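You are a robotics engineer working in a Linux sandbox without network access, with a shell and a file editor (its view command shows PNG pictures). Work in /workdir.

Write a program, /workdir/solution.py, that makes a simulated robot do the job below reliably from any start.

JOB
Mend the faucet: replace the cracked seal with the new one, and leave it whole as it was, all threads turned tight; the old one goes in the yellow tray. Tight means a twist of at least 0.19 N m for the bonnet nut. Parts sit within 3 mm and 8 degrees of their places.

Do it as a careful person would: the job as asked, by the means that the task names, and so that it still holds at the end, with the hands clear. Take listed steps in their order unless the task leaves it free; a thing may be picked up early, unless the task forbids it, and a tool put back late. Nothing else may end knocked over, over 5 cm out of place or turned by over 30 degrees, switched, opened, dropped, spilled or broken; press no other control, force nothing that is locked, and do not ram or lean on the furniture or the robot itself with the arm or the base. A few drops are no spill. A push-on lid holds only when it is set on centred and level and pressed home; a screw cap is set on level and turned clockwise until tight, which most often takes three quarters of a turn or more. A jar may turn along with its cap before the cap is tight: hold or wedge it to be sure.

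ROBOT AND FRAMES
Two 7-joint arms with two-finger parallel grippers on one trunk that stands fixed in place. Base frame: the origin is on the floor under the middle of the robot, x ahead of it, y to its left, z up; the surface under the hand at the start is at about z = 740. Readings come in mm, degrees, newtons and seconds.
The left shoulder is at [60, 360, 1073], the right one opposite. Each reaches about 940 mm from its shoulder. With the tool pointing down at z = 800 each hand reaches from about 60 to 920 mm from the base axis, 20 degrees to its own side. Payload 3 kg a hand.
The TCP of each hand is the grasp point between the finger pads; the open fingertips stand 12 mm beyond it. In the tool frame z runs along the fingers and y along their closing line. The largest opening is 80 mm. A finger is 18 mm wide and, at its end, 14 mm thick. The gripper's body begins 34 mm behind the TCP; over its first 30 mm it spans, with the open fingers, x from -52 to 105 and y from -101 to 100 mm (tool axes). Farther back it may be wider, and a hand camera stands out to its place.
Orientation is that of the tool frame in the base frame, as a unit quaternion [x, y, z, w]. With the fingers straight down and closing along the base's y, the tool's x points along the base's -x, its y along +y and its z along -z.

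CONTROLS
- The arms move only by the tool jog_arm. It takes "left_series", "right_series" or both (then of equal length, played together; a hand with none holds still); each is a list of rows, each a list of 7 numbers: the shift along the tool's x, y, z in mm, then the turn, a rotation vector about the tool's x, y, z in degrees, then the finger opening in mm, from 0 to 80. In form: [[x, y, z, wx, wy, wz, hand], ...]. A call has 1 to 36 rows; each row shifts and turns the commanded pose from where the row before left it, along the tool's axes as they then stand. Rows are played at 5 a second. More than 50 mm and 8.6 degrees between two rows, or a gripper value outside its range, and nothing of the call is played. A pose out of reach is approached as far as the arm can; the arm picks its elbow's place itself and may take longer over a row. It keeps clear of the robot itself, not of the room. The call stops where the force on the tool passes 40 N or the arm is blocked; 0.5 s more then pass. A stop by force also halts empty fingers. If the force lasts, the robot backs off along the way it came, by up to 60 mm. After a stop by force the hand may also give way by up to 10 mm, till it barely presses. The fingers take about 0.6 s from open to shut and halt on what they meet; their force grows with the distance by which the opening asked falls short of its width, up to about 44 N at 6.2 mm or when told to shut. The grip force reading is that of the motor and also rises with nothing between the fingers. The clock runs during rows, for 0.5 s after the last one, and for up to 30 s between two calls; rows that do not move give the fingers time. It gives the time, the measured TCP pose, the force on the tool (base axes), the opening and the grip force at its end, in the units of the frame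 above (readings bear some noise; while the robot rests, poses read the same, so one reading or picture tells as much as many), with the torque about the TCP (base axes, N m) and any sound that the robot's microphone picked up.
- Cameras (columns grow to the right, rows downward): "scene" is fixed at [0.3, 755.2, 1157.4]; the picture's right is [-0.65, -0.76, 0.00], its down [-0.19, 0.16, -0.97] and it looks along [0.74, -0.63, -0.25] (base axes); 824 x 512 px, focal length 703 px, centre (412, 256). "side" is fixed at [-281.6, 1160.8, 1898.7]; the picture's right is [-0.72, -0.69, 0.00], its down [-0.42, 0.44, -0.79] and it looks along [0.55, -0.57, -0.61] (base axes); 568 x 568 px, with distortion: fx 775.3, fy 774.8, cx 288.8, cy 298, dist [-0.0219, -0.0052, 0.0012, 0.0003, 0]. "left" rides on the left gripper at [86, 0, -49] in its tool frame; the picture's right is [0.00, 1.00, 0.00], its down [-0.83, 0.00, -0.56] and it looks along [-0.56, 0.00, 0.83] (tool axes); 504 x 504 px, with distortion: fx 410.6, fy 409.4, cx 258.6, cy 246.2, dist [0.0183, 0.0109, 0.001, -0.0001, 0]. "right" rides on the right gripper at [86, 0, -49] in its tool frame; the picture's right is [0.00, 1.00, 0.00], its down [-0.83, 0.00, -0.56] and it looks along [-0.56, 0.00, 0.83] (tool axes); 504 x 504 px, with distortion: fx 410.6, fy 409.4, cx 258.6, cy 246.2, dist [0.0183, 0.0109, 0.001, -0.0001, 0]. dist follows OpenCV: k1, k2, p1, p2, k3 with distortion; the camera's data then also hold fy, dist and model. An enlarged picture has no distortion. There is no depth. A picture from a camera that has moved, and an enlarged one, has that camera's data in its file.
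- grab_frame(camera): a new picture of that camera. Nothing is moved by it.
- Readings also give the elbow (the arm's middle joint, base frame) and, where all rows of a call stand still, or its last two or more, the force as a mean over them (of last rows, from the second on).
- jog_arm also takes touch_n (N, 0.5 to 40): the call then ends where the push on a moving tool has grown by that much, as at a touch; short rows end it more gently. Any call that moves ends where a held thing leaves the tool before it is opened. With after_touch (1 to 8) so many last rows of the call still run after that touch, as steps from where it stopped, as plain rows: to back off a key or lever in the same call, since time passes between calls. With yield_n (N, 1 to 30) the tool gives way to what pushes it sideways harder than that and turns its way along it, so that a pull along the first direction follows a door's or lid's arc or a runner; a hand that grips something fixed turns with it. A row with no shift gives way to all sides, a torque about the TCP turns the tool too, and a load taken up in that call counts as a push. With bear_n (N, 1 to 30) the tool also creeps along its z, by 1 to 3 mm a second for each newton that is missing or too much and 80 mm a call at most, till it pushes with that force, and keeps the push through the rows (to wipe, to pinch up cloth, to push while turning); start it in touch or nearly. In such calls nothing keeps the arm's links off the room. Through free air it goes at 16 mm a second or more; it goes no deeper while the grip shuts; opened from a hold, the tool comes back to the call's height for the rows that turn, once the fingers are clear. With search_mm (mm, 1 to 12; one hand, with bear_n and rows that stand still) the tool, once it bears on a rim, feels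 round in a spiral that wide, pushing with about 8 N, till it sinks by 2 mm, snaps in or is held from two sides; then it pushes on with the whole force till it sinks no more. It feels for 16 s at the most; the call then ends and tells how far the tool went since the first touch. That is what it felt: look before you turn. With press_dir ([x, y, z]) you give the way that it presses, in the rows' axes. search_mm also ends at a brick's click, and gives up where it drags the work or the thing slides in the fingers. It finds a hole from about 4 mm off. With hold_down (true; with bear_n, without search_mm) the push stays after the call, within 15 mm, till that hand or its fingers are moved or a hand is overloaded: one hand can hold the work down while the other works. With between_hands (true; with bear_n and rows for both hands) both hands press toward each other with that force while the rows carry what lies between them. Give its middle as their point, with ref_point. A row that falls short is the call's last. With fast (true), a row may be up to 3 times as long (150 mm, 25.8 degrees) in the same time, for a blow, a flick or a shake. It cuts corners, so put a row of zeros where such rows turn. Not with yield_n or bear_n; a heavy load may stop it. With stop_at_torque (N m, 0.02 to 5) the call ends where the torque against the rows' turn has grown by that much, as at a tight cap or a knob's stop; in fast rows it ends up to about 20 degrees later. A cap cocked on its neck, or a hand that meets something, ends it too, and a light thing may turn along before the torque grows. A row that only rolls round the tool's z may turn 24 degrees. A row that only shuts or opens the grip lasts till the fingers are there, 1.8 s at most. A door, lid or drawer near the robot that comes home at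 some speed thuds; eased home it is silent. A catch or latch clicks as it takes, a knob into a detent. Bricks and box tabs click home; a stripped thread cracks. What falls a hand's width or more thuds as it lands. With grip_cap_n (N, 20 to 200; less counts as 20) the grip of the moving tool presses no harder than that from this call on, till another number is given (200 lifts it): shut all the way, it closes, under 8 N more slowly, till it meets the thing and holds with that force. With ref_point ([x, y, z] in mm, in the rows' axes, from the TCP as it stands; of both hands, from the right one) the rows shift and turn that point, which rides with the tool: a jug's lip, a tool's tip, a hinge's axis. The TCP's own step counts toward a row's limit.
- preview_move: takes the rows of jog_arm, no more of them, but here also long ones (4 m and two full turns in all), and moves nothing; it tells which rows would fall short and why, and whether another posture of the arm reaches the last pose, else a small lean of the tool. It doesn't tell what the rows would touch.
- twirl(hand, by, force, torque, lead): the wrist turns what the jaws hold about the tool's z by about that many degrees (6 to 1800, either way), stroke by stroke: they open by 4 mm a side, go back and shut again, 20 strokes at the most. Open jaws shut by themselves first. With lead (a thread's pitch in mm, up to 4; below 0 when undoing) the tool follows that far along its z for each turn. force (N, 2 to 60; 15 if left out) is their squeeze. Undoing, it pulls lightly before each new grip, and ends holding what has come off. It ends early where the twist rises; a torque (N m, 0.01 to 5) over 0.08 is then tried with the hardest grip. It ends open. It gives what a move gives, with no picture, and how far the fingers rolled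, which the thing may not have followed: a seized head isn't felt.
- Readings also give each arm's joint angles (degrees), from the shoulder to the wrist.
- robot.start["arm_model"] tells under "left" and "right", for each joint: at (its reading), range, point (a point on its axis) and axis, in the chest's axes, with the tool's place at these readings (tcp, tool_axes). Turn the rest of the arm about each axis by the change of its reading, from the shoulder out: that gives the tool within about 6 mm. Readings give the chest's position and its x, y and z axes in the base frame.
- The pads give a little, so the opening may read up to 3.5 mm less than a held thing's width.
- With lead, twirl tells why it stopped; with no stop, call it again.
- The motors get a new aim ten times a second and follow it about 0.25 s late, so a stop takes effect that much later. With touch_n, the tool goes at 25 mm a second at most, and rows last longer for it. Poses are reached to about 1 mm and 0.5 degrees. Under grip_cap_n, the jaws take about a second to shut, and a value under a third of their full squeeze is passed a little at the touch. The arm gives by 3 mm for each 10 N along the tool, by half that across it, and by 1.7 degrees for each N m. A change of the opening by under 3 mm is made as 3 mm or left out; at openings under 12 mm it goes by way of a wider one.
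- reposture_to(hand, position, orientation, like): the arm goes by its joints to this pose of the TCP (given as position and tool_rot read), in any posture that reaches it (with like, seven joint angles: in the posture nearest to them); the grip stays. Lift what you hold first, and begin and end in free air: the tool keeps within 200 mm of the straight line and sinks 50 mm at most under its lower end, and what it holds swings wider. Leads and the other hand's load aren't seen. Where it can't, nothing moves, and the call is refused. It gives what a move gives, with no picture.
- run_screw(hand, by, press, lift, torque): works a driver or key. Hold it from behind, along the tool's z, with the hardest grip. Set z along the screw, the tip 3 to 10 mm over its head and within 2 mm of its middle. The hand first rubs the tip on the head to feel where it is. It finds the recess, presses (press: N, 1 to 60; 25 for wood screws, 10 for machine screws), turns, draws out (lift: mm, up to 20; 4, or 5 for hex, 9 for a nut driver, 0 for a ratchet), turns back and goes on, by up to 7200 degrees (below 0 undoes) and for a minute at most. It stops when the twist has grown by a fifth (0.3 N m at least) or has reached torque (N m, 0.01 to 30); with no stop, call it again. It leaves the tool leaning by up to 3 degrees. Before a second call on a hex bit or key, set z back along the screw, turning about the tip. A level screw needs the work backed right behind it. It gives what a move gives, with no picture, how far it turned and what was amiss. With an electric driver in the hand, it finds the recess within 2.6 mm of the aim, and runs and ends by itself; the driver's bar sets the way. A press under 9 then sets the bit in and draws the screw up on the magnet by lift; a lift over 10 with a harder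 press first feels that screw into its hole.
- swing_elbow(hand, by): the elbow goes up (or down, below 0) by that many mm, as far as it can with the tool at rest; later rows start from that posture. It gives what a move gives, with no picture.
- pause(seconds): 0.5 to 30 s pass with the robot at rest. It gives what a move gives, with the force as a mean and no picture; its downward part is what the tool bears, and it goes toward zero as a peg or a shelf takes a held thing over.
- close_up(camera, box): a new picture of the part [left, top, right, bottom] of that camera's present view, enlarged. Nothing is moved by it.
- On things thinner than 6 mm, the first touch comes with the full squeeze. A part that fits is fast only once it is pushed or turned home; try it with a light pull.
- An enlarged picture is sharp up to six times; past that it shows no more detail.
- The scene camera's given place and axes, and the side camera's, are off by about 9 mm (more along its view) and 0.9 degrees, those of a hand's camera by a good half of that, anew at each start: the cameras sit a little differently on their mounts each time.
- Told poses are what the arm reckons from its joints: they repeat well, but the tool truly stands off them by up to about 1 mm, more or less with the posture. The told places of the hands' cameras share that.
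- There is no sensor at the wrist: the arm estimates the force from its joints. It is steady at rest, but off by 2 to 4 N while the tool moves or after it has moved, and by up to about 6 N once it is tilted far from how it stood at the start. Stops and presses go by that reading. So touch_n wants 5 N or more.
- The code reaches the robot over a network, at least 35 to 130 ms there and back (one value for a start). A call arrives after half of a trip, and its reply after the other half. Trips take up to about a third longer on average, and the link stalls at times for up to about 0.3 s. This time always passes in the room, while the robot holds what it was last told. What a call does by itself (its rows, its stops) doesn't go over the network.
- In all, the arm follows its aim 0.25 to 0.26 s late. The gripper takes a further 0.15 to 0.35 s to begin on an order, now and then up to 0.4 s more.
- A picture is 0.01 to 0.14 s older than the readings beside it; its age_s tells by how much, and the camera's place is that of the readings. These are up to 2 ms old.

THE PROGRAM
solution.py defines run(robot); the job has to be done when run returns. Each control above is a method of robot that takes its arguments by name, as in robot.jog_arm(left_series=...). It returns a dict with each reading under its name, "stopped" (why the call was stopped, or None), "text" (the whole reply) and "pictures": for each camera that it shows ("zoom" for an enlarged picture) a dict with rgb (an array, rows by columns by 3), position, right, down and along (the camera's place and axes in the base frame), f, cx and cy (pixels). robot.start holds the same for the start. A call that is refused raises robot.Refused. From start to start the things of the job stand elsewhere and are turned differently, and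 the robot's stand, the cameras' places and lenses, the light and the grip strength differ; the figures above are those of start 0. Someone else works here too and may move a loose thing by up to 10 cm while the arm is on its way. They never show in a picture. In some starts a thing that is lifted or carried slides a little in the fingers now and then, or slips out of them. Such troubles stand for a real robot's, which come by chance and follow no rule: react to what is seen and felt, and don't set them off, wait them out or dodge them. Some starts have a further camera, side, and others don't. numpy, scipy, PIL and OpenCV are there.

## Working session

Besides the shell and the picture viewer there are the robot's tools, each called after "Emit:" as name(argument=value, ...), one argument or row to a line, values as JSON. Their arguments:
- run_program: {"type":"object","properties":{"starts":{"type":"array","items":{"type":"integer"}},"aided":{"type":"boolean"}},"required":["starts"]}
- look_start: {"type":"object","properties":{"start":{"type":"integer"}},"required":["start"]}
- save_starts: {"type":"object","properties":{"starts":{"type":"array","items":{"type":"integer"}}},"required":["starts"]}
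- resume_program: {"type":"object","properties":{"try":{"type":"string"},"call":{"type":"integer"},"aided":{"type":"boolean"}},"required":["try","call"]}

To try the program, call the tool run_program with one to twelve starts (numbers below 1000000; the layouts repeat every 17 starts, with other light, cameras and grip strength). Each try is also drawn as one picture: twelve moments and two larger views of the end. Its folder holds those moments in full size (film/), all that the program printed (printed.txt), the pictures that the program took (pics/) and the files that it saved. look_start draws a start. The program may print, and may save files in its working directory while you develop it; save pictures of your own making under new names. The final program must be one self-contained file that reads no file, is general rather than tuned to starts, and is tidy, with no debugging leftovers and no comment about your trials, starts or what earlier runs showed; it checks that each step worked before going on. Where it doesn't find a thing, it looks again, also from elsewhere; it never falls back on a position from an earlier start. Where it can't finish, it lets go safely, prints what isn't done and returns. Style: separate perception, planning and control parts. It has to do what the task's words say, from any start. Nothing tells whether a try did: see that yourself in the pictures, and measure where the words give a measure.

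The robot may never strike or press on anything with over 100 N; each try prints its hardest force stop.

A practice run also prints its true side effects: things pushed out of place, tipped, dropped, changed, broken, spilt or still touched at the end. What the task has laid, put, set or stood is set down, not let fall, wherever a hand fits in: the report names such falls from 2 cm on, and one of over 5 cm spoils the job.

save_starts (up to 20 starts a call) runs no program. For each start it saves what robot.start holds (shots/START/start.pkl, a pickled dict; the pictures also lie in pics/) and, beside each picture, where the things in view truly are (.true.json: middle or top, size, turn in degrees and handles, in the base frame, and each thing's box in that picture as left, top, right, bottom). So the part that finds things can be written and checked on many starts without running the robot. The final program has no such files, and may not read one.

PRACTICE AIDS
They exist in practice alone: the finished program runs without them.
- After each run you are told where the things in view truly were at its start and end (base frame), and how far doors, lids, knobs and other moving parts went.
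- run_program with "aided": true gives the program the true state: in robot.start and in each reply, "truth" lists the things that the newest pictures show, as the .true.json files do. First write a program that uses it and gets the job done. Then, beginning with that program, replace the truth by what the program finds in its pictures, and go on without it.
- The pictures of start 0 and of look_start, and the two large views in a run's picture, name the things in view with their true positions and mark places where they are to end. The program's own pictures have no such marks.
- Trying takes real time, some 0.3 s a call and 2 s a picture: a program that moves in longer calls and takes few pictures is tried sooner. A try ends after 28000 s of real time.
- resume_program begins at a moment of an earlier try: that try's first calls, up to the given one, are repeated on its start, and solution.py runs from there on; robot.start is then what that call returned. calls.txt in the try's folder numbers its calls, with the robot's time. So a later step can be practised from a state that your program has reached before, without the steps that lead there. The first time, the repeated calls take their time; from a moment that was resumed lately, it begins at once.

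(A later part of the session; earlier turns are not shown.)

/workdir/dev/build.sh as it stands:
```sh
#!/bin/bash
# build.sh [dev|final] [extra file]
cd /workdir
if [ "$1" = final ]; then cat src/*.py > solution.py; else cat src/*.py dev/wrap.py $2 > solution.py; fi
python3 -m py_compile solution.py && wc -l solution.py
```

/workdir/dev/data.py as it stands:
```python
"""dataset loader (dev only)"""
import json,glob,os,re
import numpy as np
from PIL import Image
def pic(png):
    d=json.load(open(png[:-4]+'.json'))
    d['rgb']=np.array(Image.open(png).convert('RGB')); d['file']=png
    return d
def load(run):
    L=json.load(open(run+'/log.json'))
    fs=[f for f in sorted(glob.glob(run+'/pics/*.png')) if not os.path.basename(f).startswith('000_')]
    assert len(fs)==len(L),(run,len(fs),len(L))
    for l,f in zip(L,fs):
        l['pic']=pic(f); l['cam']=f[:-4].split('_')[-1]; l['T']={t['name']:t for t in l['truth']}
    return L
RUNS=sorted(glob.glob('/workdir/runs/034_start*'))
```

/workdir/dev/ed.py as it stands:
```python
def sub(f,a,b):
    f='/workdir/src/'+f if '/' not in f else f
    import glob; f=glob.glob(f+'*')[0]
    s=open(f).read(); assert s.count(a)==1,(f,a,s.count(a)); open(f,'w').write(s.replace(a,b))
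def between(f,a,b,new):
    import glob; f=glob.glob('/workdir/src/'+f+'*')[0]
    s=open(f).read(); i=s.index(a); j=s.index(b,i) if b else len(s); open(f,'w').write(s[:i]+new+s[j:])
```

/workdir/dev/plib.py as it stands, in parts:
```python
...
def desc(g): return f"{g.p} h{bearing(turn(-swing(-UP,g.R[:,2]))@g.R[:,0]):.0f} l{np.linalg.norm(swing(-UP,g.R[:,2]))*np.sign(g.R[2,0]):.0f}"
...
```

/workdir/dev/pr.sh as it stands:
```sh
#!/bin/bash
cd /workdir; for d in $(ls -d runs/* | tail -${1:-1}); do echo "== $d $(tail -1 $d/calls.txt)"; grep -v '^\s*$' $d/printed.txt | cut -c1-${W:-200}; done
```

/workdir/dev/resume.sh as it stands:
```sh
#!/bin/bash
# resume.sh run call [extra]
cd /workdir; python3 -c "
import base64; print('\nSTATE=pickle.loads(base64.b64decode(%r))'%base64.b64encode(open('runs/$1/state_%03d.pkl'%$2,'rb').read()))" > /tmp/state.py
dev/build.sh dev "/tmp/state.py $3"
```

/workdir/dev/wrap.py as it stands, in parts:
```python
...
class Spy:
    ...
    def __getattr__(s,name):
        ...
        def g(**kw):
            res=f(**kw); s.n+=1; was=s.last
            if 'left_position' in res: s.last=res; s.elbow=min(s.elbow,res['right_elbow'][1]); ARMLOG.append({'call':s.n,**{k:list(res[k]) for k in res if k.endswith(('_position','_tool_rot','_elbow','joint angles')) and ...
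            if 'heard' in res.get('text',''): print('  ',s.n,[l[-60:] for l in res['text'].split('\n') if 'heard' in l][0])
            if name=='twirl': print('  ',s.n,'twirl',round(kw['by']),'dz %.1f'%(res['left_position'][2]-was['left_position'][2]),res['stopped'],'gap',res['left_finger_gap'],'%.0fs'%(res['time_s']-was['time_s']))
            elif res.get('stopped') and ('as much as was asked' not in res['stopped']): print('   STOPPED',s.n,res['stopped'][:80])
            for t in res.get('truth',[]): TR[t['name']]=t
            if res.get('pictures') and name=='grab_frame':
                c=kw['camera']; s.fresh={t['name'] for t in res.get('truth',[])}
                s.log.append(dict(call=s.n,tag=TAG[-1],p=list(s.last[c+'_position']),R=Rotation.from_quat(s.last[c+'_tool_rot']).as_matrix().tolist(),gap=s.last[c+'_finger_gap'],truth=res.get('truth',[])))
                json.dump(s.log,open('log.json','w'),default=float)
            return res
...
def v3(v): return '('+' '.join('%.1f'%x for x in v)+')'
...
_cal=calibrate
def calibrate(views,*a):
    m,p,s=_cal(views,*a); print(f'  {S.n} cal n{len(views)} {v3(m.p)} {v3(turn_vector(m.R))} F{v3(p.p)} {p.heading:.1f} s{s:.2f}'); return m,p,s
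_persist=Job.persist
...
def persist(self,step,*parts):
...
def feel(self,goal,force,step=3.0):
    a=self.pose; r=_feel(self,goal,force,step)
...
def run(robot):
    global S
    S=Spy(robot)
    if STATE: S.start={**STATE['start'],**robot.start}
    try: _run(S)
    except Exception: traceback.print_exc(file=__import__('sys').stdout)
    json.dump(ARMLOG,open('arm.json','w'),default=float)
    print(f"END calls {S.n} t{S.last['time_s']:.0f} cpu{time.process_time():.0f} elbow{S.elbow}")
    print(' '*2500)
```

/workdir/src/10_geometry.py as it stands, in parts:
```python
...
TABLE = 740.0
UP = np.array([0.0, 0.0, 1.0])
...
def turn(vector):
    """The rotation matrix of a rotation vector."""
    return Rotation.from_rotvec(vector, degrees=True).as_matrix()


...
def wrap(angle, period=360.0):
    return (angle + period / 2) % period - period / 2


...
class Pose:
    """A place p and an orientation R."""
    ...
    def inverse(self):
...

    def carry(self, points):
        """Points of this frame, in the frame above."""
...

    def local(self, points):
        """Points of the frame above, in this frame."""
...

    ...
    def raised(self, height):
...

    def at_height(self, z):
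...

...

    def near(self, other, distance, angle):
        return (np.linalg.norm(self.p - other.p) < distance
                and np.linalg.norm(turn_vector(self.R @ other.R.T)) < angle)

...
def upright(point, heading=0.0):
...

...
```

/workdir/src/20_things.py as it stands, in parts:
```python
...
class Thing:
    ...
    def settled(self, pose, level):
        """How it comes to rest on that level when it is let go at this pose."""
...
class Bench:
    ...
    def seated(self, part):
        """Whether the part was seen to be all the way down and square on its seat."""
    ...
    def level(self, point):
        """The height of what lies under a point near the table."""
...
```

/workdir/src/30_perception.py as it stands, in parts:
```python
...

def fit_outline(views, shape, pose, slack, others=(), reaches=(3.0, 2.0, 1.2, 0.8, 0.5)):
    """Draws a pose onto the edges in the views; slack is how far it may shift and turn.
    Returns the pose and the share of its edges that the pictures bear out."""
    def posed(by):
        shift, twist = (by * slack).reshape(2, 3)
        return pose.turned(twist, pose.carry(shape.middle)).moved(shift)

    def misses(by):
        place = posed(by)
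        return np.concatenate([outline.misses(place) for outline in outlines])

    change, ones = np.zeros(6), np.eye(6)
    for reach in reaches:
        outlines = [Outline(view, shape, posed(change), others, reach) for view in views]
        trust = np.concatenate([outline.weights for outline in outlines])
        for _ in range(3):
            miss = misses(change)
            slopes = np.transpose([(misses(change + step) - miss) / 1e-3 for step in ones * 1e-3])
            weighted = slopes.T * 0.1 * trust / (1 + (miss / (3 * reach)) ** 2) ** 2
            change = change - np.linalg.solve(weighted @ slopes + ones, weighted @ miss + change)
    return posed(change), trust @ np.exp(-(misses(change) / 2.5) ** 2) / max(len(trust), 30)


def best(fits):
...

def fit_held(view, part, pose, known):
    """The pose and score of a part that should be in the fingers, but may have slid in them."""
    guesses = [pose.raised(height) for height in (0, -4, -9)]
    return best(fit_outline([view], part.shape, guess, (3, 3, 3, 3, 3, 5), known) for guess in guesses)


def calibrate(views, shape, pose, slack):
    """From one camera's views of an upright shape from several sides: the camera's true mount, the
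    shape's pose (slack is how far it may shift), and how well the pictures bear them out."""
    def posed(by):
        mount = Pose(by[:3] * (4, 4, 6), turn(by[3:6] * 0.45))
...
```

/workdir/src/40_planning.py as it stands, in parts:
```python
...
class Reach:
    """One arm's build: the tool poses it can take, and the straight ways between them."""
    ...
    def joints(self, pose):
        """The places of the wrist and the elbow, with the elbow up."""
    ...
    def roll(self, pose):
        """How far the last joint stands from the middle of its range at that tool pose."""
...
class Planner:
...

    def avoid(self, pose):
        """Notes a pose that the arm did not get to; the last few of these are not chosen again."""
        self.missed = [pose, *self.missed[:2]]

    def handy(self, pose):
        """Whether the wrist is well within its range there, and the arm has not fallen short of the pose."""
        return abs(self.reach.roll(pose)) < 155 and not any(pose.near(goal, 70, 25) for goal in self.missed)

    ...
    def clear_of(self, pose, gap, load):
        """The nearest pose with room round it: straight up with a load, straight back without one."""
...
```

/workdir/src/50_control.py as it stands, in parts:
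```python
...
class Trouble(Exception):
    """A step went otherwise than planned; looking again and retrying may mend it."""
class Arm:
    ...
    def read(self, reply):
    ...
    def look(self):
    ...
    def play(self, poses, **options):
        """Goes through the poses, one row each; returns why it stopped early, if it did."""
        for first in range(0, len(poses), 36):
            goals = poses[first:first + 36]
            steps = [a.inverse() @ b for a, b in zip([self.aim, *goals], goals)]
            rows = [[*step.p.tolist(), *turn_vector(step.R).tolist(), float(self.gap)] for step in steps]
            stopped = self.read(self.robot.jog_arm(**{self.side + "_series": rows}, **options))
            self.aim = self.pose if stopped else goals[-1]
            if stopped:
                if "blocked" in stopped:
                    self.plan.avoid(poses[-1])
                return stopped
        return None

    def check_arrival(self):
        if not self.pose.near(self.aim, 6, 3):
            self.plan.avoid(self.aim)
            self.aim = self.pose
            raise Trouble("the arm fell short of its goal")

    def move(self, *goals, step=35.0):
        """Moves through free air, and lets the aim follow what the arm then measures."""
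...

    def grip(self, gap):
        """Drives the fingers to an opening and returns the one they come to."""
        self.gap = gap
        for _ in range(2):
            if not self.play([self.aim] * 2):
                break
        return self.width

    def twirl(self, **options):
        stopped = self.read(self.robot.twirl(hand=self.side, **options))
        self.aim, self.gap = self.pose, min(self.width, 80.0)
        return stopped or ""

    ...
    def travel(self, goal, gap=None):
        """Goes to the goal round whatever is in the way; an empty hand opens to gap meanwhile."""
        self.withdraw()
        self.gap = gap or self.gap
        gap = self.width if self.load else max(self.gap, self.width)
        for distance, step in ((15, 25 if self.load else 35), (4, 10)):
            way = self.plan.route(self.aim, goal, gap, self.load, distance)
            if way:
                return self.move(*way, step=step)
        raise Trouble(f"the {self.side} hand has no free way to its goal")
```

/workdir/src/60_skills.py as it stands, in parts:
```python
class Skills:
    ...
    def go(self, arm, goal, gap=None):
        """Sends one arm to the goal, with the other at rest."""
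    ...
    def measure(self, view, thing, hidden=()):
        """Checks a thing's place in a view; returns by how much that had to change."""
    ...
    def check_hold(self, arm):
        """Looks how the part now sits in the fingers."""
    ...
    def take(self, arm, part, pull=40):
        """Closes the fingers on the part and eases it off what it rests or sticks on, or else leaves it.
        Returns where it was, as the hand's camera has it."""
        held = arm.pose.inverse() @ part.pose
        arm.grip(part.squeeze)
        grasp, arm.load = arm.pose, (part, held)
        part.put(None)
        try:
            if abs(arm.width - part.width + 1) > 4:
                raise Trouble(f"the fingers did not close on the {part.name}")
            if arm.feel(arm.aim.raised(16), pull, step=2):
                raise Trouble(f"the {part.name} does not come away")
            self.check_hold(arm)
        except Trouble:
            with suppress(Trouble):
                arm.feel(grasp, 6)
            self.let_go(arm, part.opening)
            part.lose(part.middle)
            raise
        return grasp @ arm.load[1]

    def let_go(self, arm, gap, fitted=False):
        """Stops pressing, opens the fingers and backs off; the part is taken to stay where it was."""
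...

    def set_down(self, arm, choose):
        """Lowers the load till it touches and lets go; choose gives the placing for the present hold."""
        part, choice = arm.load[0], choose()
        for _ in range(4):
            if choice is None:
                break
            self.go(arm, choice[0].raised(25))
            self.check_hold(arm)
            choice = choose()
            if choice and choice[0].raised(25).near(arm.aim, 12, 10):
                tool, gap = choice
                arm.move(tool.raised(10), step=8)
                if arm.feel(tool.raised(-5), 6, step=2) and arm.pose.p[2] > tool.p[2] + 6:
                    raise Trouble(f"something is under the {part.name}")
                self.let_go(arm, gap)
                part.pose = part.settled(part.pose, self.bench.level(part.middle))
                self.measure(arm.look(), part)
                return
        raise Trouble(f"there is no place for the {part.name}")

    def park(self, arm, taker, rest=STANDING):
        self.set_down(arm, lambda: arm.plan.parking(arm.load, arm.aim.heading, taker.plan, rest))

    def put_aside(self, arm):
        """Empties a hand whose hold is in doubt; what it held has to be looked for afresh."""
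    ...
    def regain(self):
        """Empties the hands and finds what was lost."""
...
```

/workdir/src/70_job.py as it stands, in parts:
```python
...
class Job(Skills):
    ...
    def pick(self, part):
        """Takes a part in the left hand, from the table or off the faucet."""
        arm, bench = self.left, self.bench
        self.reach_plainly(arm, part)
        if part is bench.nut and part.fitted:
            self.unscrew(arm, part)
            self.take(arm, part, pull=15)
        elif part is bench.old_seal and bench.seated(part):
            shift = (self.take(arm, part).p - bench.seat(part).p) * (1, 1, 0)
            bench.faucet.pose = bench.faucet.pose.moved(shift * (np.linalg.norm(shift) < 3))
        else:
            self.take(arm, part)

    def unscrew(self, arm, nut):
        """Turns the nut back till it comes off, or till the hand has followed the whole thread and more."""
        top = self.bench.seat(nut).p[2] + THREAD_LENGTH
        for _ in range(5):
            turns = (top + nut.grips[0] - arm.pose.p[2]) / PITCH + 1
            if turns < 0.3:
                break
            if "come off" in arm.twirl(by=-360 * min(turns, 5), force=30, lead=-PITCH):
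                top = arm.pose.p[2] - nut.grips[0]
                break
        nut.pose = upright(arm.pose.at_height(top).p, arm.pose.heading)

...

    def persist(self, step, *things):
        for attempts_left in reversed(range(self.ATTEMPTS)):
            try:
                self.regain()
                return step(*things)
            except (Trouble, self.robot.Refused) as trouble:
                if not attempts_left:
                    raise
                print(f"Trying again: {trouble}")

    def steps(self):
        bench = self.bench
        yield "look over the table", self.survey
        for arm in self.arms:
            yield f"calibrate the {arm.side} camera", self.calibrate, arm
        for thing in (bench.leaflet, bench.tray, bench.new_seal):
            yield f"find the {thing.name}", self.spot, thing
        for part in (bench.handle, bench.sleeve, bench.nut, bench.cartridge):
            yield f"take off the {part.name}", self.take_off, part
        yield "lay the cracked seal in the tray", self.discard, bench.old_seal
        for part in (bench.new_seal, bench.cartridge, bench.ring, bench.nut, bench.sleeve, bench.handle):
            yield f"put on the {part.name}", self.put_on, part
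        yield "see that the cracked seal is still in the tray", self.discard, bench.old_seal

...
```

```bash
cd /workdir; grep -B4 -A4 "STOPPED 361" runs/049_start7/printed.txt | cut -c1-150; sed -n '359,362p' runs/049_start7/calls.txt; cd dev; cat > t_elbow.py <<'EOF'
from plib import *
rows=[]
for r in sorted(glob.glob('/workdir/runs/'+sys.argv[1]+'*')):
    S=pickle.load(open(sorted(glob.glob(r+'/state_*'))[0],'rb'))['start']
    for side in ('left','right'):
        R=Reach(S,side); last=None
        for a in json.load(open(r+'/arm.json')):
            p=Pose(a[side+'_position'],Rotation.from_quat(a[side+'_tool_rot']).as_matrix())
            if last is not None and p.near(last,30,10): continue
            last=p; w,e=R.joints(p); q=a[side+'_joint angles']
            rows.append((np.linalg.norm(e-a[side+'_elbow']),r[-8:],a['call'],side[0],desc(p),np.array(a[side+'_elbow'])-e,R.roll(p),R.inward*(-45-q[6]),np.array(q).round()))
d=np.array([x[0] for x in rows]); print(len(d),np.percentile(d,(50,75,90,97,100)))
dr=np.abs([wrap(x[6]-x[7]) for x in rows]); print(np.percentile(dr,(50,75,90,97,100)))
seen=set()
for x in sorted(rows,key=lambda x:-x[0]):
    if (x[1],x[2]//20) in seen: continue
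    seen.add((x[1],x[2]//20)); print(*x[1:6],round(x[6]),round(x[7]),x[8])
    if len(seen)>11: break
EOF
python3 t_elbow.py 049
```

```text
STEP put_on nut c354 t928 cpu217
  356 trk nut s0.74 (425.1 229.8 739.7) h-125 t0.1 E(0.1 0.7 -0.8)
  358 trk nut s0.75 (424.9 229.7 739.8) h-125 t0.1 E(-0.1 0.6 -0.7)
  360 feel l (0.5 -0.2 34.1)>(0.1 -0.2 -0.7) h85 l0 w69.9
   STOPPED 361 stopped in row 1 (left hand): the force on the tool passed its limit at 40 N (th
  363 feel l (-0.2 0.2 -16.1)>(-0.2 -0.2 0.1) h85 l0 w46.2
  364 held nut s0.83 (425.4 229.5 756.8) h-125 t0.1 E(0.4 0.5 0.3) mv(0.7 -0.3 0.4)
  366 held nut s0.82 (670.8 -30.7 948.5) h-120 t0.5 E(0.5 0.5 1.0) mv(0.1 0.2 0.2)
  369 feel l (-0.6 0.6 100.5)>(-0.3 0.7 11.0) h90 l0 w46.2 touch
359 936.3 s jog_arm
360 938.5 s jog_arm
361 939.6 s jog_arm
362 941.5 s jog_arm
521 [ 36.1  59.9  74.6 101.9 216.2]
[ 7.6 12.1 18.1 25.5 49.6]
_start12 124 r [ 450.8 -170.   779.8] h45 l1 [  60.5 -197.   -65.2] 155 106 [ -44.   42.   58.  142.  -72.   36. -150.]
9_start5 213 l [ 315.1  377.1 1016. ] h-176 l5 [  35.3 -173.8  -45.6] 45 19 [-39. -60.  35. 167.  29.  75. -26.]
9_start5 182 l [669.6  75.5 903.3] h90 l3 [ 54.9 111.9 -40.3] -18 5 [-15.  46.  51.  94. -43.  62. -40.]
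9_start5 145 l [ 451.9 -157.9  890.3] h64 l5 [100.8  73.6 -37.1] -14 8 [ 12.  44.  50. 100. -43.  60. -37.]
9_start9 242 l [669.6  19.4 906.6] h-60 l1 [ 52.2  93.9 -31.8] -167 -147 [  -6.   47.   45.   89.  -36.   60. -192.]
9_start5 259 l [ 314.4  377.1 1016.8] h-176 l5 [  16.4 -109.3  -17.3] 45 28 [-26. -54.  23. 168.  19.  70. -16.]
9_start5 384 l [669.5  70.3 904.7] h-60 l0 [ 45.5  96.6 -27.2] -170 -150 [ -11.   42.   44.   96.  -34.   56. -195.]
9_start9 182 l [ 318.2  346.7 1015.7] h177 l5 [   2.7 -108.7  -16.9] 45 28 [-19. -53.  23. 168.  19.  69. -17.]
9_start5 177 l [526.3  83.  753.9] h-178 l-0 [ 48.5  96.1 -19. ] 78 106 [ -3.  39.  30. 123. -42.  28.  61.]
_start15 217 l [670.1 119.8 905.2] h-60 l1 [ 38.   97.9 -26. ] -174 -155 [ -17.   39.   44.  101.  -32.   54. -200.]
9_start7 65 l [669.2 -30.  915.6] h-83 l-0 [-53.1 -85.5 -33.1] 174 156 [ 65.  51. -46.  80.  38.  64. 111.]
9_start6 215 l [720.2 120.  906.2] h-50 l-1 [ 34.1  92.3 -26.3] -165 -147 [ -12.   46.   42.   88.  -34.   59. -192.]
```

```bash
cd /workdir/dev; python3 - <<'EOF'
from ed import *
between('30','def fit_held(','def calibrate(','''def fit_held(view, part, pose, known):
    """The pose and score of a part that should be in the fingers, but may have slid down in them.
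    One picture tells little of its distance, so a shift to the side has to fit clearly better."""
    guesses = [pose.raised(height) for height in (0, -4, -9)]
    fits = [best(fit_outline([view], part.shape, guess, (play, play, 3, 3, 3, 5), known) for guess in guesses)
            for play in (0.1, 3)]
    return fits[int(fits[1][1] > fits[0][1] + 0.2)]


''')
sub('60','''        held = arm.pose.inverse() @ part.pose
        arm.grip(part.squeeze)
''','''        held = arm.pose.inverse() @ part.pose
        held.p[1] -= held.carry(UP * np.clip(held.local((0, 0, 0))[2], 0, part.shape.high[2]))[1]
        arm.grip(part.squeeze)
''')
between('50','    def grip(self, gap):','    def twirl(','''    def grip(self, gap):
        """Drives the fingers to an opening and returns the one they come to.
        They can make no small step, so where they are stopped just short of it they begin anew."""
        self.gap = gap
        if self.play([self.aim] * 2):
            for self.gap in (gap + 8, gap) if 0 < self.width - gap < 3 else (gap,):
                self.play([self.aim] * 2)
        return self.width

''')
sub('40','''        return abs(self.reach.roll(pose)) < 155 and not any(pose.near(goal, 70, 25) for goal in self.missed)''',
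'''        return (abs(self.reach.roll(pose)) < 155 and not any(pose.near(goal, 70, 25) for goal in self.missed)
                and np.linalg.norm((self.reach.joints(pose)[0] - self.reach.shoulder)[:2]) > 240)''')
sub('40','"""Whether the wrist is well within its range there, and the arm has not fallen short of the pose."""','"""Whether the wrist has room to roll and to rise there, and the arm has not missed the pose before."""')
between('40','    def avoid(self, pose):','    def handy(','')
sub('50','self.plan.avoid(poses[-1])','self.plan.missed.append(poses[-1])')
sub('50','self.plan.avoid(self.aim)','self.plan.missed.append(self.aim)')
sub('50','''        raise Trouble(f"the {self.side} hand has no free way''','''        self.plan.missed.append(goal)
        raise Trouble(f"the {self.side} hand has no free way''')
between('70','    def persist(self, step, *things):','    def steps(','''    def persist(self, step, *things):
        """Runs a step till it works; poses that an arm misses are avoided for the next few attempts."""
        for attempt in range(self.ATTEMPTS):
            for arm in self.arms if attempt % 4 == 0 else ():
                arm.plan.missed.clear()
            try:
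                self.regain()
                return step(*things)
            except (Trouble, self.robot.Refused) as trouble:
                if attempt == self.ATTEMPTS - 1:
                    raise
                print(f"Trying again: {trouble}")

''')
between('60','    def set_down(self, arm, choose):','    def park(','''    def set_down(self, arm, choose):
        """Lowers the load till it touches and lets go; choose gives the placing for the present hold."""
        part = arm.load[0]
        for tool, gap in filter(None, (choose() for _ in range(4))):
            held = arm.load[1]
            self.go(arm, tool.raised(25))
            self.check_hold(arm)
            if arm.load[1].near(held, 2, 4):
                arm.move(tool.raised(10), step=8)
                if arm.feel(tool.raised(-5), 6, step=2) and arm.pose.p[2] > tool.p[2] + 6:
                    raise Trouble(f"something is under the {part.name}")
                self.let_go(arm, gap)
                part.pose = part.settled(part.pose, self.bench.level(part.middle))
                self.measure(arm.look(), part)
                return
        raise Trouble(f"there is no place for the {part.name}")

''')
sub('10','''    def near(self, other, distance, angle):''','''    def near(self, other, distance, angle):''')
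sub('/workdir/dev/wrap.py',"res['stopped'][:80]","res['stopped'][:(70 if 'left the' in res['stopped'] else 200)]")
EOF
cat > x_search.py <<'EOF'

def xsearch(name,offsets):
  def f(job):
    arm=job.left; part=getattr(job.bench,name); job.pick(part)
    for dx,dy in offsets:
        seating=arm.plan.seating(arm.load); entry=arm.plan.clear_of(seating,arm.width,arm.load).p[2]-seating.p[2]
        job.go(arm,seating.raised(entry+4)); job.check_hold(arm)
        seating=arm.plan.seating(arm.load)@Pose((dx,dy,0))
        arm.move(seating.raised(entry),step=4); arm.move(seating.raised(entry-4),step=2)
        t=S.last['time_s']
        r=arm.robot.jog_arm(left_series=[[0,0,0,0,0,0,arm.gap]]*3,bear_n=8,search_mm=3); arm.read(r); arm.aim=arm.pose
        print('SEARCH',dx,dy,v3(seating.local(arm.pose.p)),'%.0fs'%(r['time_s']-t),r['stopped'], r['text'][:300] if (dx,dy)==offsets[0] else '')
        arm.move(arm.aim.at_height(seating.p[2]+entry),step=3)
    raise SystemExit
  return f
HOOK['put_on new seal']=xsearch('new_seal',[(0,0),(2,0),(-2,0),(0,2),(1.5,-1.5),(-1,0),(1,0)])
HOOK['put_on cartridge']=xsearch('cartridge',[(0,0),(2,0),(-2,0),(0,2),(1.5,-1.5),(-1,0),(1,0),(3,0)])
EOF
sed -i 's/except Exception: traceback/except BaseException: traceback/' wrap.py; cd ..; ls runs/049_start15 | tr '\n' ' '; grep STEP runs/049_start15/printed.txt | sed -n '12,14p'
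```

```text
arm.json calls.txt film film.png log.json pics printed.txt solution.py state_025.pkl state_042.pkl state_058.pkl state_077.pkl state_092.pkl state_131.pkl state_181.pkl state_200.pkl state_202.pkl state_223.pkl state_245.pkl state_264.pkl STEP put_on new seal c131 t468 cpu97
STEP put_on cartridge c181 t585 cpu146
STEP put_on ring c200 t613 cpu151
```

```bash
cd /workdir; dev/resume.sh 049_start15 131 dev/x_search.py
```

```text
1690 solution.py
```

Emit:
resume_program(
  try="049_start15",
  call=131,
  aided=true,
)

```text
start 15: the program ran to its end; ended at 479 s after 3 calls; force stops 0; side effects: none; picture: runs/050_start15/film.png
truly, at the start (base frame, mm): new seal middle [583.0, 227.0, 744.0], turned -148.0 degrees; faucet handle middle [670.0, 157.0, 936.0], turned -90.0 degrees; trim sleeve middle [670.0, 120.0, 879.0], turned -90.0 degrees; scrap top [849.0, -57.0, 744.0], turned -87.0 degrees
truly, at the end (base frame, mm): new seal middle [585.0, 309.0, 744.0], turned -144.0 degrees; faucet cartridge middle [450.0, -49.0, 774.0], turned -90.0 degrees; pressure ring middle [450.0, -50.0, 775.0], turned -90.0 degrees; faucet handle middle [520.0, 101.0, 757.0], turned -90.0 degrees; bonnet nut middle [540.0, 370.0, 773.0], turned -86.0 degrees; trim sleeve middle [420.0, 250.0, 780.0], turned -89.0 degrees; cracked seal middle [833.0, -59.0, 748.0], turned -159.0 degrees; scrap top [848.0, -57.0, 744.0], turned -87.0 degrees
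```

```bash
cd /workdir; W=330 dev/pr.sh | grep -v -E 'feel|File|^    ' | head -50
```

```text
== runs/050_start15 134 479.2 s jog_arm
STEP put_on new seal c0 t469 cpu2
  2 trk new seal s-0.08 (582.9 227.8 740.4) h46 t0.0 E(-1.1 -59.2 1.0)
Stopped: the new seal is not where it should be. Not done: put on the new seal, put on the cartridge, put on the ring, put on the nut, put on the sleeve, put on the handle, see that the cracked seal is still in the tray.
END calls 3 t479 cpu4 elbow-363.0
```

```bash
cd /workdir; sed -i 's/job.pick(part)$/_persist(job,job.pick,part)/' dev/x_search.py; dev/resume.sh 049_start15 131 dev/x_search.py
```

```text
1690 solution.py
```

Emit:
resume_program(
  try="049_start15",
  call=131,
  aided=true,
)

```text
start 15: the program ran to its end; ended at 617 s after 56 calls; force stops 0; side effects: none; picture: runs/051_start15/film.png
truly, at the start (base frame, mm): new seal middle [583.0, 227.0, 744.0], turned -148.0 degrees; faucet handle middle [670.0, 157.0, 936.0], turned -90.0 degrees; trim sleeve middle [670.0, 120.0, 879.0], turned -90.0 degrees; scrap top [849.0, -57.0, 744.0], turned -87.0 degrees
truly, at the end (base frame, mm): new seal middle [601.0, -85.0, 744.0], turned -92.0 degrees; faucet cartridge middle [450.0, -49.0, 774.0], turned -90.0 degrees; pressure ring middle [450.0, -50.0, 775.0], turned -90.0 degrees; faucet handle middle [520.0, 101.0, 757.0], turned -90.0 degrees; bonnet nut middle [540.0, 370.0, 773.0], turned -86.0 degrees; trim sleeve middle [420.0, 250.0, 780.0], turned -89.0 degrees; cracked seal middle [833.0, -59.0, 748.0], turned -159.0 degrees; scrap top [848.0, -57.0, 744.0], turned -87.0 degrees
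```

```bash
cd /workdir; W=330 dev/pr.sh | grep -v -E 'feel|File|^    | id ' | head -50
```

```text
== runs/051_start15 187 617.2 s jog_arm
STEP put_on new seal c0 t469 cpu2
  2 trk new seal s-0.08 (583.2 226.6 740.4) h25 t0.0 E(-0.8 -60.5 1.0)
Trying again: the new seal is not where it should be
  10 trk new seal s0.78 (584.5 308.6 740.2) h32 t0.0 E(0.5 -0.4 0.8)
  12 trk new seal s0.78 (583.8 308.8 740.3) h32 t0.0 E(-0.2 -0.2 0.9)
  17 held new seal s0.69 (583.6 308.9 756.8) h32 t1.1 E(-0.4 -0.1 0.4) mv(-0.0 -0.0 0.6)
  19 held new seal s0.78 (599.8 -79.7 765.7) h32 t0.5 E(-0.2 -0.6 0.3) mv(-0.0 -0.1 -0.6)
  25 trk new seal s0.76 (600.1 -80.0 740.3) h32 t0.1 E(0.1 -0.0 0.9)
  27 trk new seal s0.79 (600.2 -80.3 740.4) h32 t0.0 E(0.2 -0.3 1.0)
  29 trk new seal s0.80 (600.2 -80.1 740.4) h32 t0.0 E(0.2 -0.1 1.0)
  34 held new seal s0.90 (599.8 -81.2 755.9) h32 t0.3 E(-0.2 -1.1 -0.5) mv(-0.7 -1.1 -0.8)
  36 held new seal s0.85 (670.0 118.8 883.9) h90 t0.6 E(-0.0 -1.2 -0.5) mv(-0.0 0.0 -0.1)
   STOPPED 39 stopped in row 3 (left hand): it sank and bears again, or is held from two sides; the commanded pose is now the measured one
SEARCH 0 0 (0.5 -0.1 1.8) 8s stopped in row 3 (left hand): it sank and bears again, or is held from two sides; the commanded pose is now the measured one time_s: 578.4
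left_position: [669.5, 119.6, 868.3]
left_tool_rot: [0.704, 0.71, 0.001, 0.0]
left_ft_force: [-0.5, 0.7, 1.4]
left_mean force: [-1.21, -0.68, 7.17]
left_torque: [-0.2, 0.04, 0.17]
left_finger_gap: 33.8
left_grip_force: 9.0
left_joint angles: [12.9, 33.2, 9.5, 103.0, -7.7, 44.3, -63.1]
  42 held new seal s0.88 (669.5 118.6 885.5) h89 t0.5 E(-0.5 -1.4 0.1) mv(-0.8 0.1 1.2)
   STOPPED 45 stopped in row 3 (left hand): it sank and bears again, or is held from two sides; the commanded pose is now the measured one
SEARCH 2 0 (1.0 -0.3 -7.0) 10s stopped in row 3 (left hand): it sank and bears again, or is held from two sides; the commanded pose is now the measured one 
  48 held new seal s0.35 (670.4 118.2 882.9) h85 t1.8 E(-0.5 -1.9 -5.5) tilt43 mv(-0.1 0.1 -0.5)
Stopped: the new seal is not in the fingers as it should be. Not done: put on the new seal, put on the cartridge, put on the ring, put on the nut, put on the sleeve, put on the handle, see that the cracked seal is still in the tray.
  50 held new seal s0.36 (670.3 118.0 879.9) h91 t3.7 E(-0.5 -1.8 -8.5) tilt43 mv(-0.2 -0.2 -4.0)
END calls 56 t617 cpu55 elbow-363.3
```

```bash
cd /workdir; for r in runs/04[89]*; do echo "$r $(grep -m1 ' cal ' $r/printed.txt | sed 's/.*F(/F(/') $(grep -B0 -m1 'stk cracked' $r/printed.txt | sed 's/.*seal//;s/ E(.*) off/ off/') | $(grep -B1 -m1 'held cracked' $r/printed.txt | sed 's/.*seal//;s/.* w/w/;s/ E(.*) mv/ mv/' | tr '\n' ' ')|$(grep -E 'held new seal .* 88[0-9]\.[0-9]\) h' $r/printed.txt | head -1 | sed 's/.*seal//;s/ mv.*//') |$(grep -m1 'stk new seal' $r/printed.txt | sed 's/.*seal//;s/ E(.*) off/ off/')"; done | sed 's/runs.0//; s/ s0\...//g; s/ t[0-9]\.[0-9]//g'
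```

```text
48_start0 F(669.3 70.4 740.0) 90.0  (669.3 70.5 855.4) h90 off(0.1 0.0 -0.6) | w33.5  (668.8 69.5 871.7) h90 mv(0.0 -0.7 -0.1) | (668.1 69.2 883.8) h90 E(-1.0 -1.8 -1.6) | (669.3 70.0 855.5) h91 off(0.3 0.0 -0.5)
48_start13 F(669.4 69.4 740.0) 90.0  (669.2 69.2 856.1) h90 off(-0.1 0.3 0.1) | w33.6  (669.1 69.2 872.1) h90 mv(-0.3 -0.7 -0.1) | (669.6 69.4 884.4) h-90 E(-0.4 -1.6 -1.0) | (669.0 69.1 855.7) h91 off(0.6 -0.1 -0.3)
48_start16 F(671.0 70.1 740.0) 90.0  (671.4 70.2 855.9) h90 off(0.1 -0.4 -0.1) | w33.7  (671.5 69.4 871.9) h90 mv(0.8 -0.3 -0.5) | (671.6 69.2 884.2) h90 E(0.6 -0.8 -1.2) | (670.9 69.8 855.8) h90 off(0.3 0.6 -0.2)
48_start7 F(669.9 -29.3 740.0) 89.9  (669.9 -29.5 855.9) h90 off(-0.2 0.0 -0.1) | w33.6  (670.1 -30.4 871.7) h90 mv(0.6 -1.0 0.2) | |
49_start12 F(721.0 20.8 740.0) 90.1  (720.7 20.7 855.8) h90 off(-0.0 0.3 -0.2) | w33.7  (720.2 20.5 872.0) h90 mv(-0.5 -0.6 0.4) | (720.5 20.5 883.7) h90 E(0.5 -1.5 -1.7) | (720.3 20.4 854.8) h90 off(0.2 -0.0 -1.2)
49_start15 F(669.8 119.3 740.0) 90.0  (669.8 119.3 855.6) h90 off(0.0 -0.0 -0.4) | w33.4  (669.9 118.4 871.7) h90 mv(0.7 -1.0 0.3) | (670.0 117.8 883.1) h90 E(0.0 -2.2 -1.3) | (670.4 118.4 854.9) h90 off(-0.1 -0.3 -1.1)
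49_start5 F(670.3 69.9 740.0) 90.0  (670.3 70.1 855.9) h90 off(0.2 -0.0 -0.1) | w33.6  (670.2 70.3 871.6) h90 mv(-0.2 -0.2 -0.2) | (669.9 68.5 883.3) h-90 E(-0.1 -7.4 -6.1) | (670.4 70.1 855.9) h90 off(0.1 -0.2 -0.1)
49_start6 F(719.7 119.9 740.0) 90.0  (719.4 119.8 855.6) h90 off(-0.1 0.3 -0.4) | w33.7  (719.0 119.1 871.7) h90 mv(-0.8 -0.7 -0.4) | (718.5 118.3 883.7) h-90 E(-0.5 -1.7 -0.7) | (719.2 119.3 855.2) h-90 off(0.2 -0.4 -0.8)
49_start7 F(670.2 -29.4 740.0) 89.9  (669.9 -29.4 855.5) h90 off(0.0 0.2 -0.5) | w33.6  (670.5 -30.5 871.5) h90 mv(0.7 -0.7 -0.0) | (670.1 -30.4 884.1) h90 E(0.1 -1.4 -1.3) | (670.5 -30.0 855.3) h90 off(0.3 -0.0 -0.7)
49_start9 F(668.7 18.5 740.0) 89.9  (669.5 18.6 856.3) h90 off(0.1 -0.8 0.3) | w33.7  (669.5 18.6 872.0) h90 mv(0.0 -0.3 -0.1) | (669.5 18.6 883.9) h90 E(-0.5 -2.4 -0.5) | (669.4 19.4 856.2) h-90 off(1.0 0.2 0.2)
```

```bash
cd /workdir; cat > dev/x_wiggle.py <<'EOF'

def xwig(name,offsets,tip):
  def f(job):
    arm=job.left; part=getattr(job.bench,name)
    for dx,dy,spin,amp in offsets:
        if not arm.load or arm.load[1].tilt<176 or abs(arm.load[1].p[2]-13.5)>2.5 and name=='new_seal':
            _persist(job,job.pick,part)
        arm.load=part,arm.load[1]@upright((0,0,0),spin)
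        seating=arm.plan.seating(arm.load); entry=tip+5
        job.go(arm,seating.raised(entry+4)); job.check_hold(arm)
        seating=arm.plan.seating(arm.load); s0=seating; seating=seating@Pose((dx,dy,0))
        arm.move(seating.raised(entry),step=4); arm.move(seating.raised(tip+1.5),step=2)
        k=np.arange(1,37)
        path=[seating@Pose((amp*np.sin(2*np.pi*i/7.2),0.6*amp*np.sin(2*np.pi*i/12),-(tip+1.5-4*i/36))) for i in k]
        arm.play(path); z1=v3(s0.local(arm.pose.p)); w1=arm.width
        arm.feel(seating.raised(tip-5 if name=='new_seal' else -1),7,step=1.5)
        print('WIG',dx,dy,spin,amp,z1,w1,v3(s0.local(arm.pose.p)),arm.width)
        arm.move(arm.aim.at_height(seating.p[2]+entry+4),step=3)
        try: job.check_hold(arm)
        except Trouble as e: print(e); job.put_aside(arm)
        if arm.load and (arm.load[1].tilt<176 or abs(arm.load[1].p[2]-13.5)>2.5 and name=='new_seal'): job.put_aside(arm)
        if arm.load: arm.load=part,arm.load[1]@upright((0,0,0),-spin)
    raise SystemExit
  return f
HOOK['put_on new seal']=xwig('new_seal',[(0,0,0,0),(1,0,0,0),(-1,0,0,0),(0,1,0,0),(0,-1,0,0),(1.5,0,0,1.5),(-1.5,0,0,1.5),(0,1.2,0,1.5),(0,-1.2,0,1.5),(2.2,0,0,1.5),(-2.2,0,0,1.5)],14.5)
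HOOK['put_on cartridge']=xwig('cartridge',[(0,0,0,0),(1,0,0,0),(-1,0,0,0),(0,1,0,0),(0,-1,0,0),(1.5,0,0,1.5),(-1.5,0,0,1.5),(0,1.2,0,1.5),(0,-1.2,0,1.5),(2.2,0,0,1.5),(-2.2,0,0,1.5)],5.5)
EOF
cd dev; python3 - <<'EOF'
from ed import *
between('30','def fit_held(','def calibrate(','''def fit_held(view, part, pose, known):
    """The pose and score of a part that should be in the fingers, but may have slid down in them.
    One picture tells little of its distance, so only a clear shift to the side is believed."""
    guesses = [pose.raised(height) for height in (0, -4, -9)]
    slid, free = (best(fit_outline([view], part.shape, guess, (play, play, 3, 3, 3, 5), known) for guess in guesses)
                  for play in (0.1, 3))
    return free if np.linalg.norm((free[0].p - pose.p)[:2]) > 2.5 and free[1] > slid[1] + 0.1 else slid


''')
EOF
cd ..; dev/resume.sh 049_start15 131 dev/x_wiggle.py
```

```text
1699 solution.py
```

Emit:
resume_program(
  try="049_start15",
  call=131,
  aided=true,
)

```text
start 15: the program ran to its end; ended at 1154 s after 262 calls; force stops 0; side effects: none; picture: runs/052_start15/film.png
truly, at the start (base frame, mm): new seal middle [583.0, 227.0, 744.0], turned -148.0 degrees; faucet handle middle [670.0, 157.0, 936.0], turned -90.0 degrees; trim sleeve middle [670.0, 120.0, 879.0], turned -90.0 degrees; scrap top [849.0, -57.0, 744.0], turned -87.0 degrees
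truly, at the end (base frame, mm): new seal middle [601.0, -77.0, 744.0], turned -82.0 degrees; faucet cartridge middle [450.0, -49.0, 774.0], turned -90.0 degrees; pressure ring middle [450.0, -50.0, 775.0], turned -90.0 degrees; faucet handle middle [520.0, 101.0, 757.0], turned -90.0 degrees; bonnet nut middle [540.0, 370.0, 773.0], turned -86.0 degrees; trim sleeve middle [420.0, 250.0, 780.0], turned -89.0 degrees; cracked seal middle [833.0, -59.0, 748.0], turned -159.0 degrees; scrap top [848.0, -57.0, 744.0], turned -87.0 degrees
```

```bash
cd /workdir; W=130 dev/pr.sh | grep -v -E 'feel|File|^    | id | trk ' | sed 's/ new seal//' | head -60
```

```text
== runs/052_start15 393 1154.5 s jog_arm
STEP put_on c0 t469 cpu2
Trying again: the is not where it should be
  17 held s0.60 (584.8 309.0 756.2) h37 t2.8 E(-0.2 -0.2 -0.3) tilt0 mv(0.0 0.1 -0.3)
  19 held s0.84 (600.3 -79.6 765.1) h35 t2.1 E(0.4 -0.4 -0.3) mv(-0.1 -0.2 0.4)
  34 held s0.82 (600.9 -80.1 756.7) h34 t0.4 E(-0.1 -0.1 0.3) mv(0.1 -0.1 -0.1)
  36 held s0.75 (671.3 118.6 880.8) h91 t1.0 E(0.2 -0.4 0.4) mv(-0.0 0.0 0.4)
WIG 0 0 0 0 (0.0 -0.1 -12.5) 33.4 (0.3 0.1 -10.4) 33.8
  42 held s0.88 (670.1 118.9 879.8) h89 t8.4 E(0.2 -0.8 0.3) mv(0.1 0.6 -0.0)
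  44 held s0.87 (670.1 118.9 879.7) h88 t8.5 E(0.1 -0.8 0.2) mv(0.1 0.0 0.1)
  64 held s0.84 (600.1 -80.6 756.0) h-92 t0.0 E(0.1 -0.6 0.6) mv(-0.0 -0.0 0.1)
  66 held s0.80 (669.8 117.8 880.3) h-90 t0.7 E(-0.2 -0.3 -0.1) mv(0.0 0.0 -0.2)
WIG 1 0 0 0 (0.8 -0.5 -12.4) 33.4 (0.8 -0.5 -10.0) 33.8
  72 held s0.84 (669.5 119.6 880.2) h-90 t0.5 E(0.4 -0.4 0.8) mv(0.2 -0.0 0.3)
  74 held s0.88 (670.0 118.2 879.7) h-90 t0.2 E(0.0 -0.8 0.3) mv(0.1 -0.0 0.6)
WIG -1 0 0 0 (-0.7 -0.0 -14.4) 33.8 (-0.4 -0.3 -10.1) 33.8
  80 held s0.85 (669.8 118.8 880.8) h-90 t15.1 E(-0.3 -0.4 0.3) mv(-0.1 1.2 0.4)
  82 held s0.87 (669.8 118.8 880.8) h-90 t15.2 E(-0.3 -0.4 0.2) mv(-0.1 -0.0 0.0)
  102 held s0.85 (599.7 -79.3 756.3) h-90 t0.1 E(-0.3 -0.3 -0.1) mv(0.0 -0.0 -0.3)
  104 held s0.80 (670.4 119.1 879.9) h-90 t0.4 E(0.4 0.1 0.5) mv(0.0 0.0 -0.1)
WIG 0 1 0 0 (-0.2 1.7 -14.8) 33.4 (-0.4 1.2 -11.7) 33.4
  110 held s0.38 (670.8 118.6 880.3) h-87 t1.6 E(-0.2 -0.5 -2.1) tilt11 mv(0.0 0.1 0.7)
  112 held s0.48 (669.7 118.8 881.2) h-94 t7.0 E(-0.3 -0.7 -0.2) tilt10 mv(0.0 0.5 1.0)
WIG 0 -1 0 0 (0.1 -1.0 -13.8) 33.4 (-0.5 -1.0 -12.1) 33.4
  118 held s0.80 (669.1 119.0 882.2) h-84 t3.8 E(-0.2 -0.8 -0.2) mv(0.1 -0.3 1.9)
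  120 held s0.73 (669.3 112.8 879.5) h-84 t5.2 E(0.1 -6.8 -2.9) mv(0.2 -6.0 -2.5)
  140 held s0.85 (599.5 -72.8 756.7) h96 t0.4 E(0.5 -0.8 0.3) mv(-0.1 -0.0 -0.7)
  142 held s0.77 (669.7 118.8 880.8) h90 t1.0 E(-0.2 -0.2 0.4) mv(0.0 0.0 0.0)
WIG 1.5 0 0 1.5 (1.4 -0.5 -12.6) 33.4 (1.3 0.5 -10.0) 33.4
  148 held s0.86 (670.3 119.7 879.8) h91 t4.3 E(0.3 0.1 0.4) mv(0.1 -0.4 0.3)
  150 held s0.75 (670.4 118.6 880.2) h91 t1.5 E(0.3 -0.4 0.8) mv(-0.1 -0.0 0.2)
WIG -1.5 0 0 1.5 (-1.1 -0.7 -13.7) 33.8 (-1.2 -0.6 -13.2) 33.8
  156 held s0.39 (669.3 117.3 879.5) h88 t5.0 E(-0.5 -1.0 -0.9) tilt17 mv(-0.1 0.4 0.2)
  158 held s0.87 (670.4 119.8 880.3) h89 t13.2 E(0.2 -1.3 -0.2) mv(0.3 1.0 0.5)
WIG 0 1.2 0 1.5 (-0.4 1.6 -15.0) 33.8 (-0.2 1.3 -14.6) 33.8
  164 held s0.84 (672.3 122.6 878.5) h90 t0.5 E(0.4 -1.4 0.1) mv(0.0 -0.0 0.7)
  166 held s0.84 (672.4 122.6 878.3) h90 t0.4 E(0.5 -1.4 -0.1) mv(-0.0 -0.0 -0.0)
  186 held s0.86 (598.2 -79.0 756.3) h-90 t0.1 E(-0.8 -0.0 -0.1) mv(0.0 -0.0 -0.2)
  188 held s0.79 (670.3 119.0 879.3) h-90 t0.5 E(-0.7 -0.0 -0.1) mv(-0.0 0.0 -0.1)
WIG 0 -1.2 0 1.5 (0.1 -0.9 -13.0) 33.4 (0.4 -0.5 -10.8) 33.8
  194 held s0.88 (669.0 118.7 878.3) h-91 t6.8 E(-0.4 -0.6 -0.1) mv(0.6 0.2 -1.9)
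  196 held s0.91 (669.2 118.7 878.2) h-91 t7.3 E(-0.3 -0.6 -0.2) mv(-0.0 0.0 0.0)
  216 held s0.85 (599.5 -79.2 756.4) h88 t0.0 E(-0.5 -0.2 -0.0) mv(0.0 -0.0 -0.2)
  218 held s0.79 (669.7 119.4 879.4) h90 t0.7 E(-0.2 -0.7 -0.0) mv(-0.0 0.0 -0.1)
WIG 2.2 0 0 1.5 (1.6 0.0 -12.3) 33.4 (1.8 -0.0 -10.0) 33.4
  224 held s0.80 (670.1 119.9 880.6) h89 t9.7 E(0.1 0.6 1.2) mv(0.1 -0.8 0.5)
  226 held s0.83 (670.0 119.7 880.3) h89 t10.0 E(0.0 0.5 0.8) mv(0.1 -0.0 -0.1)
  246 held s0.86 (600.3 -79.6 755.5) h90 t0.1 E(0.3 -0.6 0.1) mv(-0.0 -0.1 -1.6)
  248 held s0.74 (669.5 119.0 880.7) h89 t0.9 E(-0.5 -0.1 0.3) mv(0.0 0.0 0.5)
WIG -2.2 0 0 1.5 (-2.8 -0.2 -12.8) 33.4 (-3.0 0.4 -12.0) 33.1
  254 held s0.30 (670.3 116.3 876.2) h92 t1.8 E(0.1 -0.8 -5.2) tilt27 mv(0.1 0.0 -3.6)
the is not in the fingers as it should be
  256 held s0.33 (670.2 116.3 870.3) h87 t0.6 E(0.1 -0.8 -10.1) tilt27 mv(0.0 0.0 -9.4)
Traceback (most recent call last):
SystemExit
END calls 262 t1154 cpu282 elbow-363.3
```

```bash
cd /workdir/dev; python3 - <<'EOF'
from ed import *
sub('30','''def fit_outline(views, shape, pose, slack, others=(), reaches=(3.0, 2.0, 1.2, 0.8, 0.5)):
    """Draws a pose onto the edges in the views; slack is how far it may shift and turn.
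''','''def fit_outline(views, shape, pose, slack, others=(), reaches=(3.0, 2.0, 1.2, 0.8, 0.5), axes=np.eye(3)):
    """Draws a pose onto the edges in the views; slack is how far it may shift and turn along the axes.
''')
sub('30','shift, twist = (by * slack).reshape(2, 3)','shift, twist = (by * slack).reshape(2, 3) @ axes.T')
between('30','def fit_held(','def calibrate(','''def fit_held(view, part, pose, known):
    """The pose and score of a part that should be in the fingers, but may have slid down in them.
    One picture tells little of its distance, so only a clear shift toward the camera or away is believed."""
    guesses, axes = [pose.raised(height) for height in (0, -4, -9)], turn(UP * view.camera.heading)
    slid, free = (best(fit_outline([view], part.shape, guess, (3, play, 3, 3, 3, 5), known, axes=axes)
                       for guess in guesses) for play in (0.1, 3))
    return free if abs((free[0].p - pose.p) @ axes[:, 1]) > 2.5 and free[1] > slid[1] + 0.1 else slid


''')
sub('60','''        held.p[1] -= held.carry(UP * np.clip(held.local((0, 0, 0))[2], 0, part.shape.high[2]))[1]
''','')
sub('60','''or else leaves it.
        Returns where it was, as the hand's camera has it."""''','''or else leaves it."""''')
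sub('60','''        return grasp @ arm.load[1]
''','')
between('70','''        if part is bench.nut and part.fitted:
            self.unscrew''','    def unscrew(','''        if part is bench.old_seal and bench.seated(part):
            bench.faucet.pose = Pose(part.pose.at_height(TABLE).p, bench.faucet.pose.R)
        if part is bench.nut and part.fitted:
            self.unscrew(arm, part)
            self.take(arm, part, pull=15)
        else:
            self.take(arm, part)

''')
EOF
cd ..; sed -i "s/r\['stopped'\], r\['text'\].*/r['stopped'][29:70])/" dev/x_search.py; cat >> dev/x_search.py <<'EOF'
HOOK['put_on handle']=xsearch('handle',[(0,0),(2,0),(-2,0),(0,2),(1.5,-1.5),(-1,0),(1,0),(3,0)])
EOF
dev/resume.sh 049_start15 181 dev/x_search.py
```

```text
1687 solution.py
```

Emit:
resume_program(
  try="049_start15",
  call=181,
  aided=true,
)

```text
start 15: the program ran to its end; ended at 716 s after 59 calls; force stops 0; side effects: none; picture: runs/053_start15/film.png
truly, at the start (base frame, mm): new seal middle [583.0, 227.0, 744.0], turned -148.0 degrees; faucet handle middle [670.0, 157.0, 936.0], turned -90.0 degrees; trim sleeve middle [670.0, 120.0, 879.0], turned -90.0 degrees; scrap top [849.0, -57.0, 744.0], turned -87.0 degrees
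truly, at the end (base frame, mm): new seal middle [670.0, 120.0, 860.0], turned -90.0 degrees; faucet cartridge middle [450.0, -52.0, 774.0], turned -90.0 degrees; pressure ring middle [450.0, -51.0, 775.0], turned -90.0 degrees; faucet handle middle [520.0, 101.0, 757.0], turned -90.0 degrees; bonnet nut middle [540.0, 370.0, 773.0], turned -86.0 degrees; trim sleeve middle [420.0, 250.0, 780.0], turned -89.0 degrees; cracked seal middle [833.0, -59.0, 748.0], turned -159.0 degrees; scrap top [848.0, -57.0, 744.0], turned -87.0 degrees
```

```bash
cd /workdir; W=130 dev/pr.sh | grep -v -E 'feel|File|^    | id | trk |STOPPED' | sed 's/ cartridge//' | head -60
```

```text
== runs/053_start15 240 715.9 s jog_arm
STEP put_on c0 t585 cpu2
  9 held s0.74 (450.7 -49.0 756.5) h89 t0.5 E(-0.3 -0.3 0.0) mv(0.6 0.2 0.3)
  11 held s0.77 (670.6 118.3 885.6) h90 t0.2 E(-0.5 -0.6 1.1) mv(-0.4 -0.0 0.2)
SEARCH 0 0 (0.2 -0.5 -0.8) 3s  it sank and bears again, or is held from
  17 held s0.76 (670.2 118.9 884.0) h90 t0.4 E(0.2 -0.3 0.5) mv(0.3 0.3 -1.0)
SEARCH 2 0 (-0.6 -1.3 0.1) 6s  it sank and bears again, or is held from
  23 held s0.77 (669.4 118.1 885.8) h90 t0.1 E(-0.5 0.1 0.3) mv(-0.4 0.0 0.9)
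SEARCH -2 0 (3.4 -0.6 -0.7) 4s  it sank and bears again, or is held from
  29 held s0.78 (670.4 117.9 884.8) h90 t0.1 E(0.5 -0.1 0.3) mv(0.3 0.0 -0.0)
SEARCH 0 2 (1.4 -1.6 -0.6) 4s  it sank and bears again, or is held from
  35 held s0.79 (670.8 118.6 885.1) h90 t0.4 E(-0.0 -0.6 0.6) mv(0.4 0.2 -0.3)
SEARCH 1.5 -1.5 (-1.2 0.8 -0.0) 11s  it sank and bears again, or is held from
  41 held s0.79 (670.1 118.6 885.2) h90 t0.5 E(0.1 -0.7 -0.3) mv(-0.2 0.4 -0.0)
SEARCH -1 0 (2.3 0.5 0.1) 5s  it sank and bears again, or is held from
  47 held s0.79 (670.1 118.3 885.3) h90 t0.2 E(0.3 -0.7 -0.2) mv(-0.0 0.1 0.4)
  52 held s0.77 (670.3 119.7 865.4) h89 t0.4 E(0.2 -0.2 -0.1) mv(-0.3 -0.3 0.3)
Traceback (most recent call last):
TypeError: 'NoneType' object is not subscriptable
END calls 59 t716 cpu17 elbow-363.0
```

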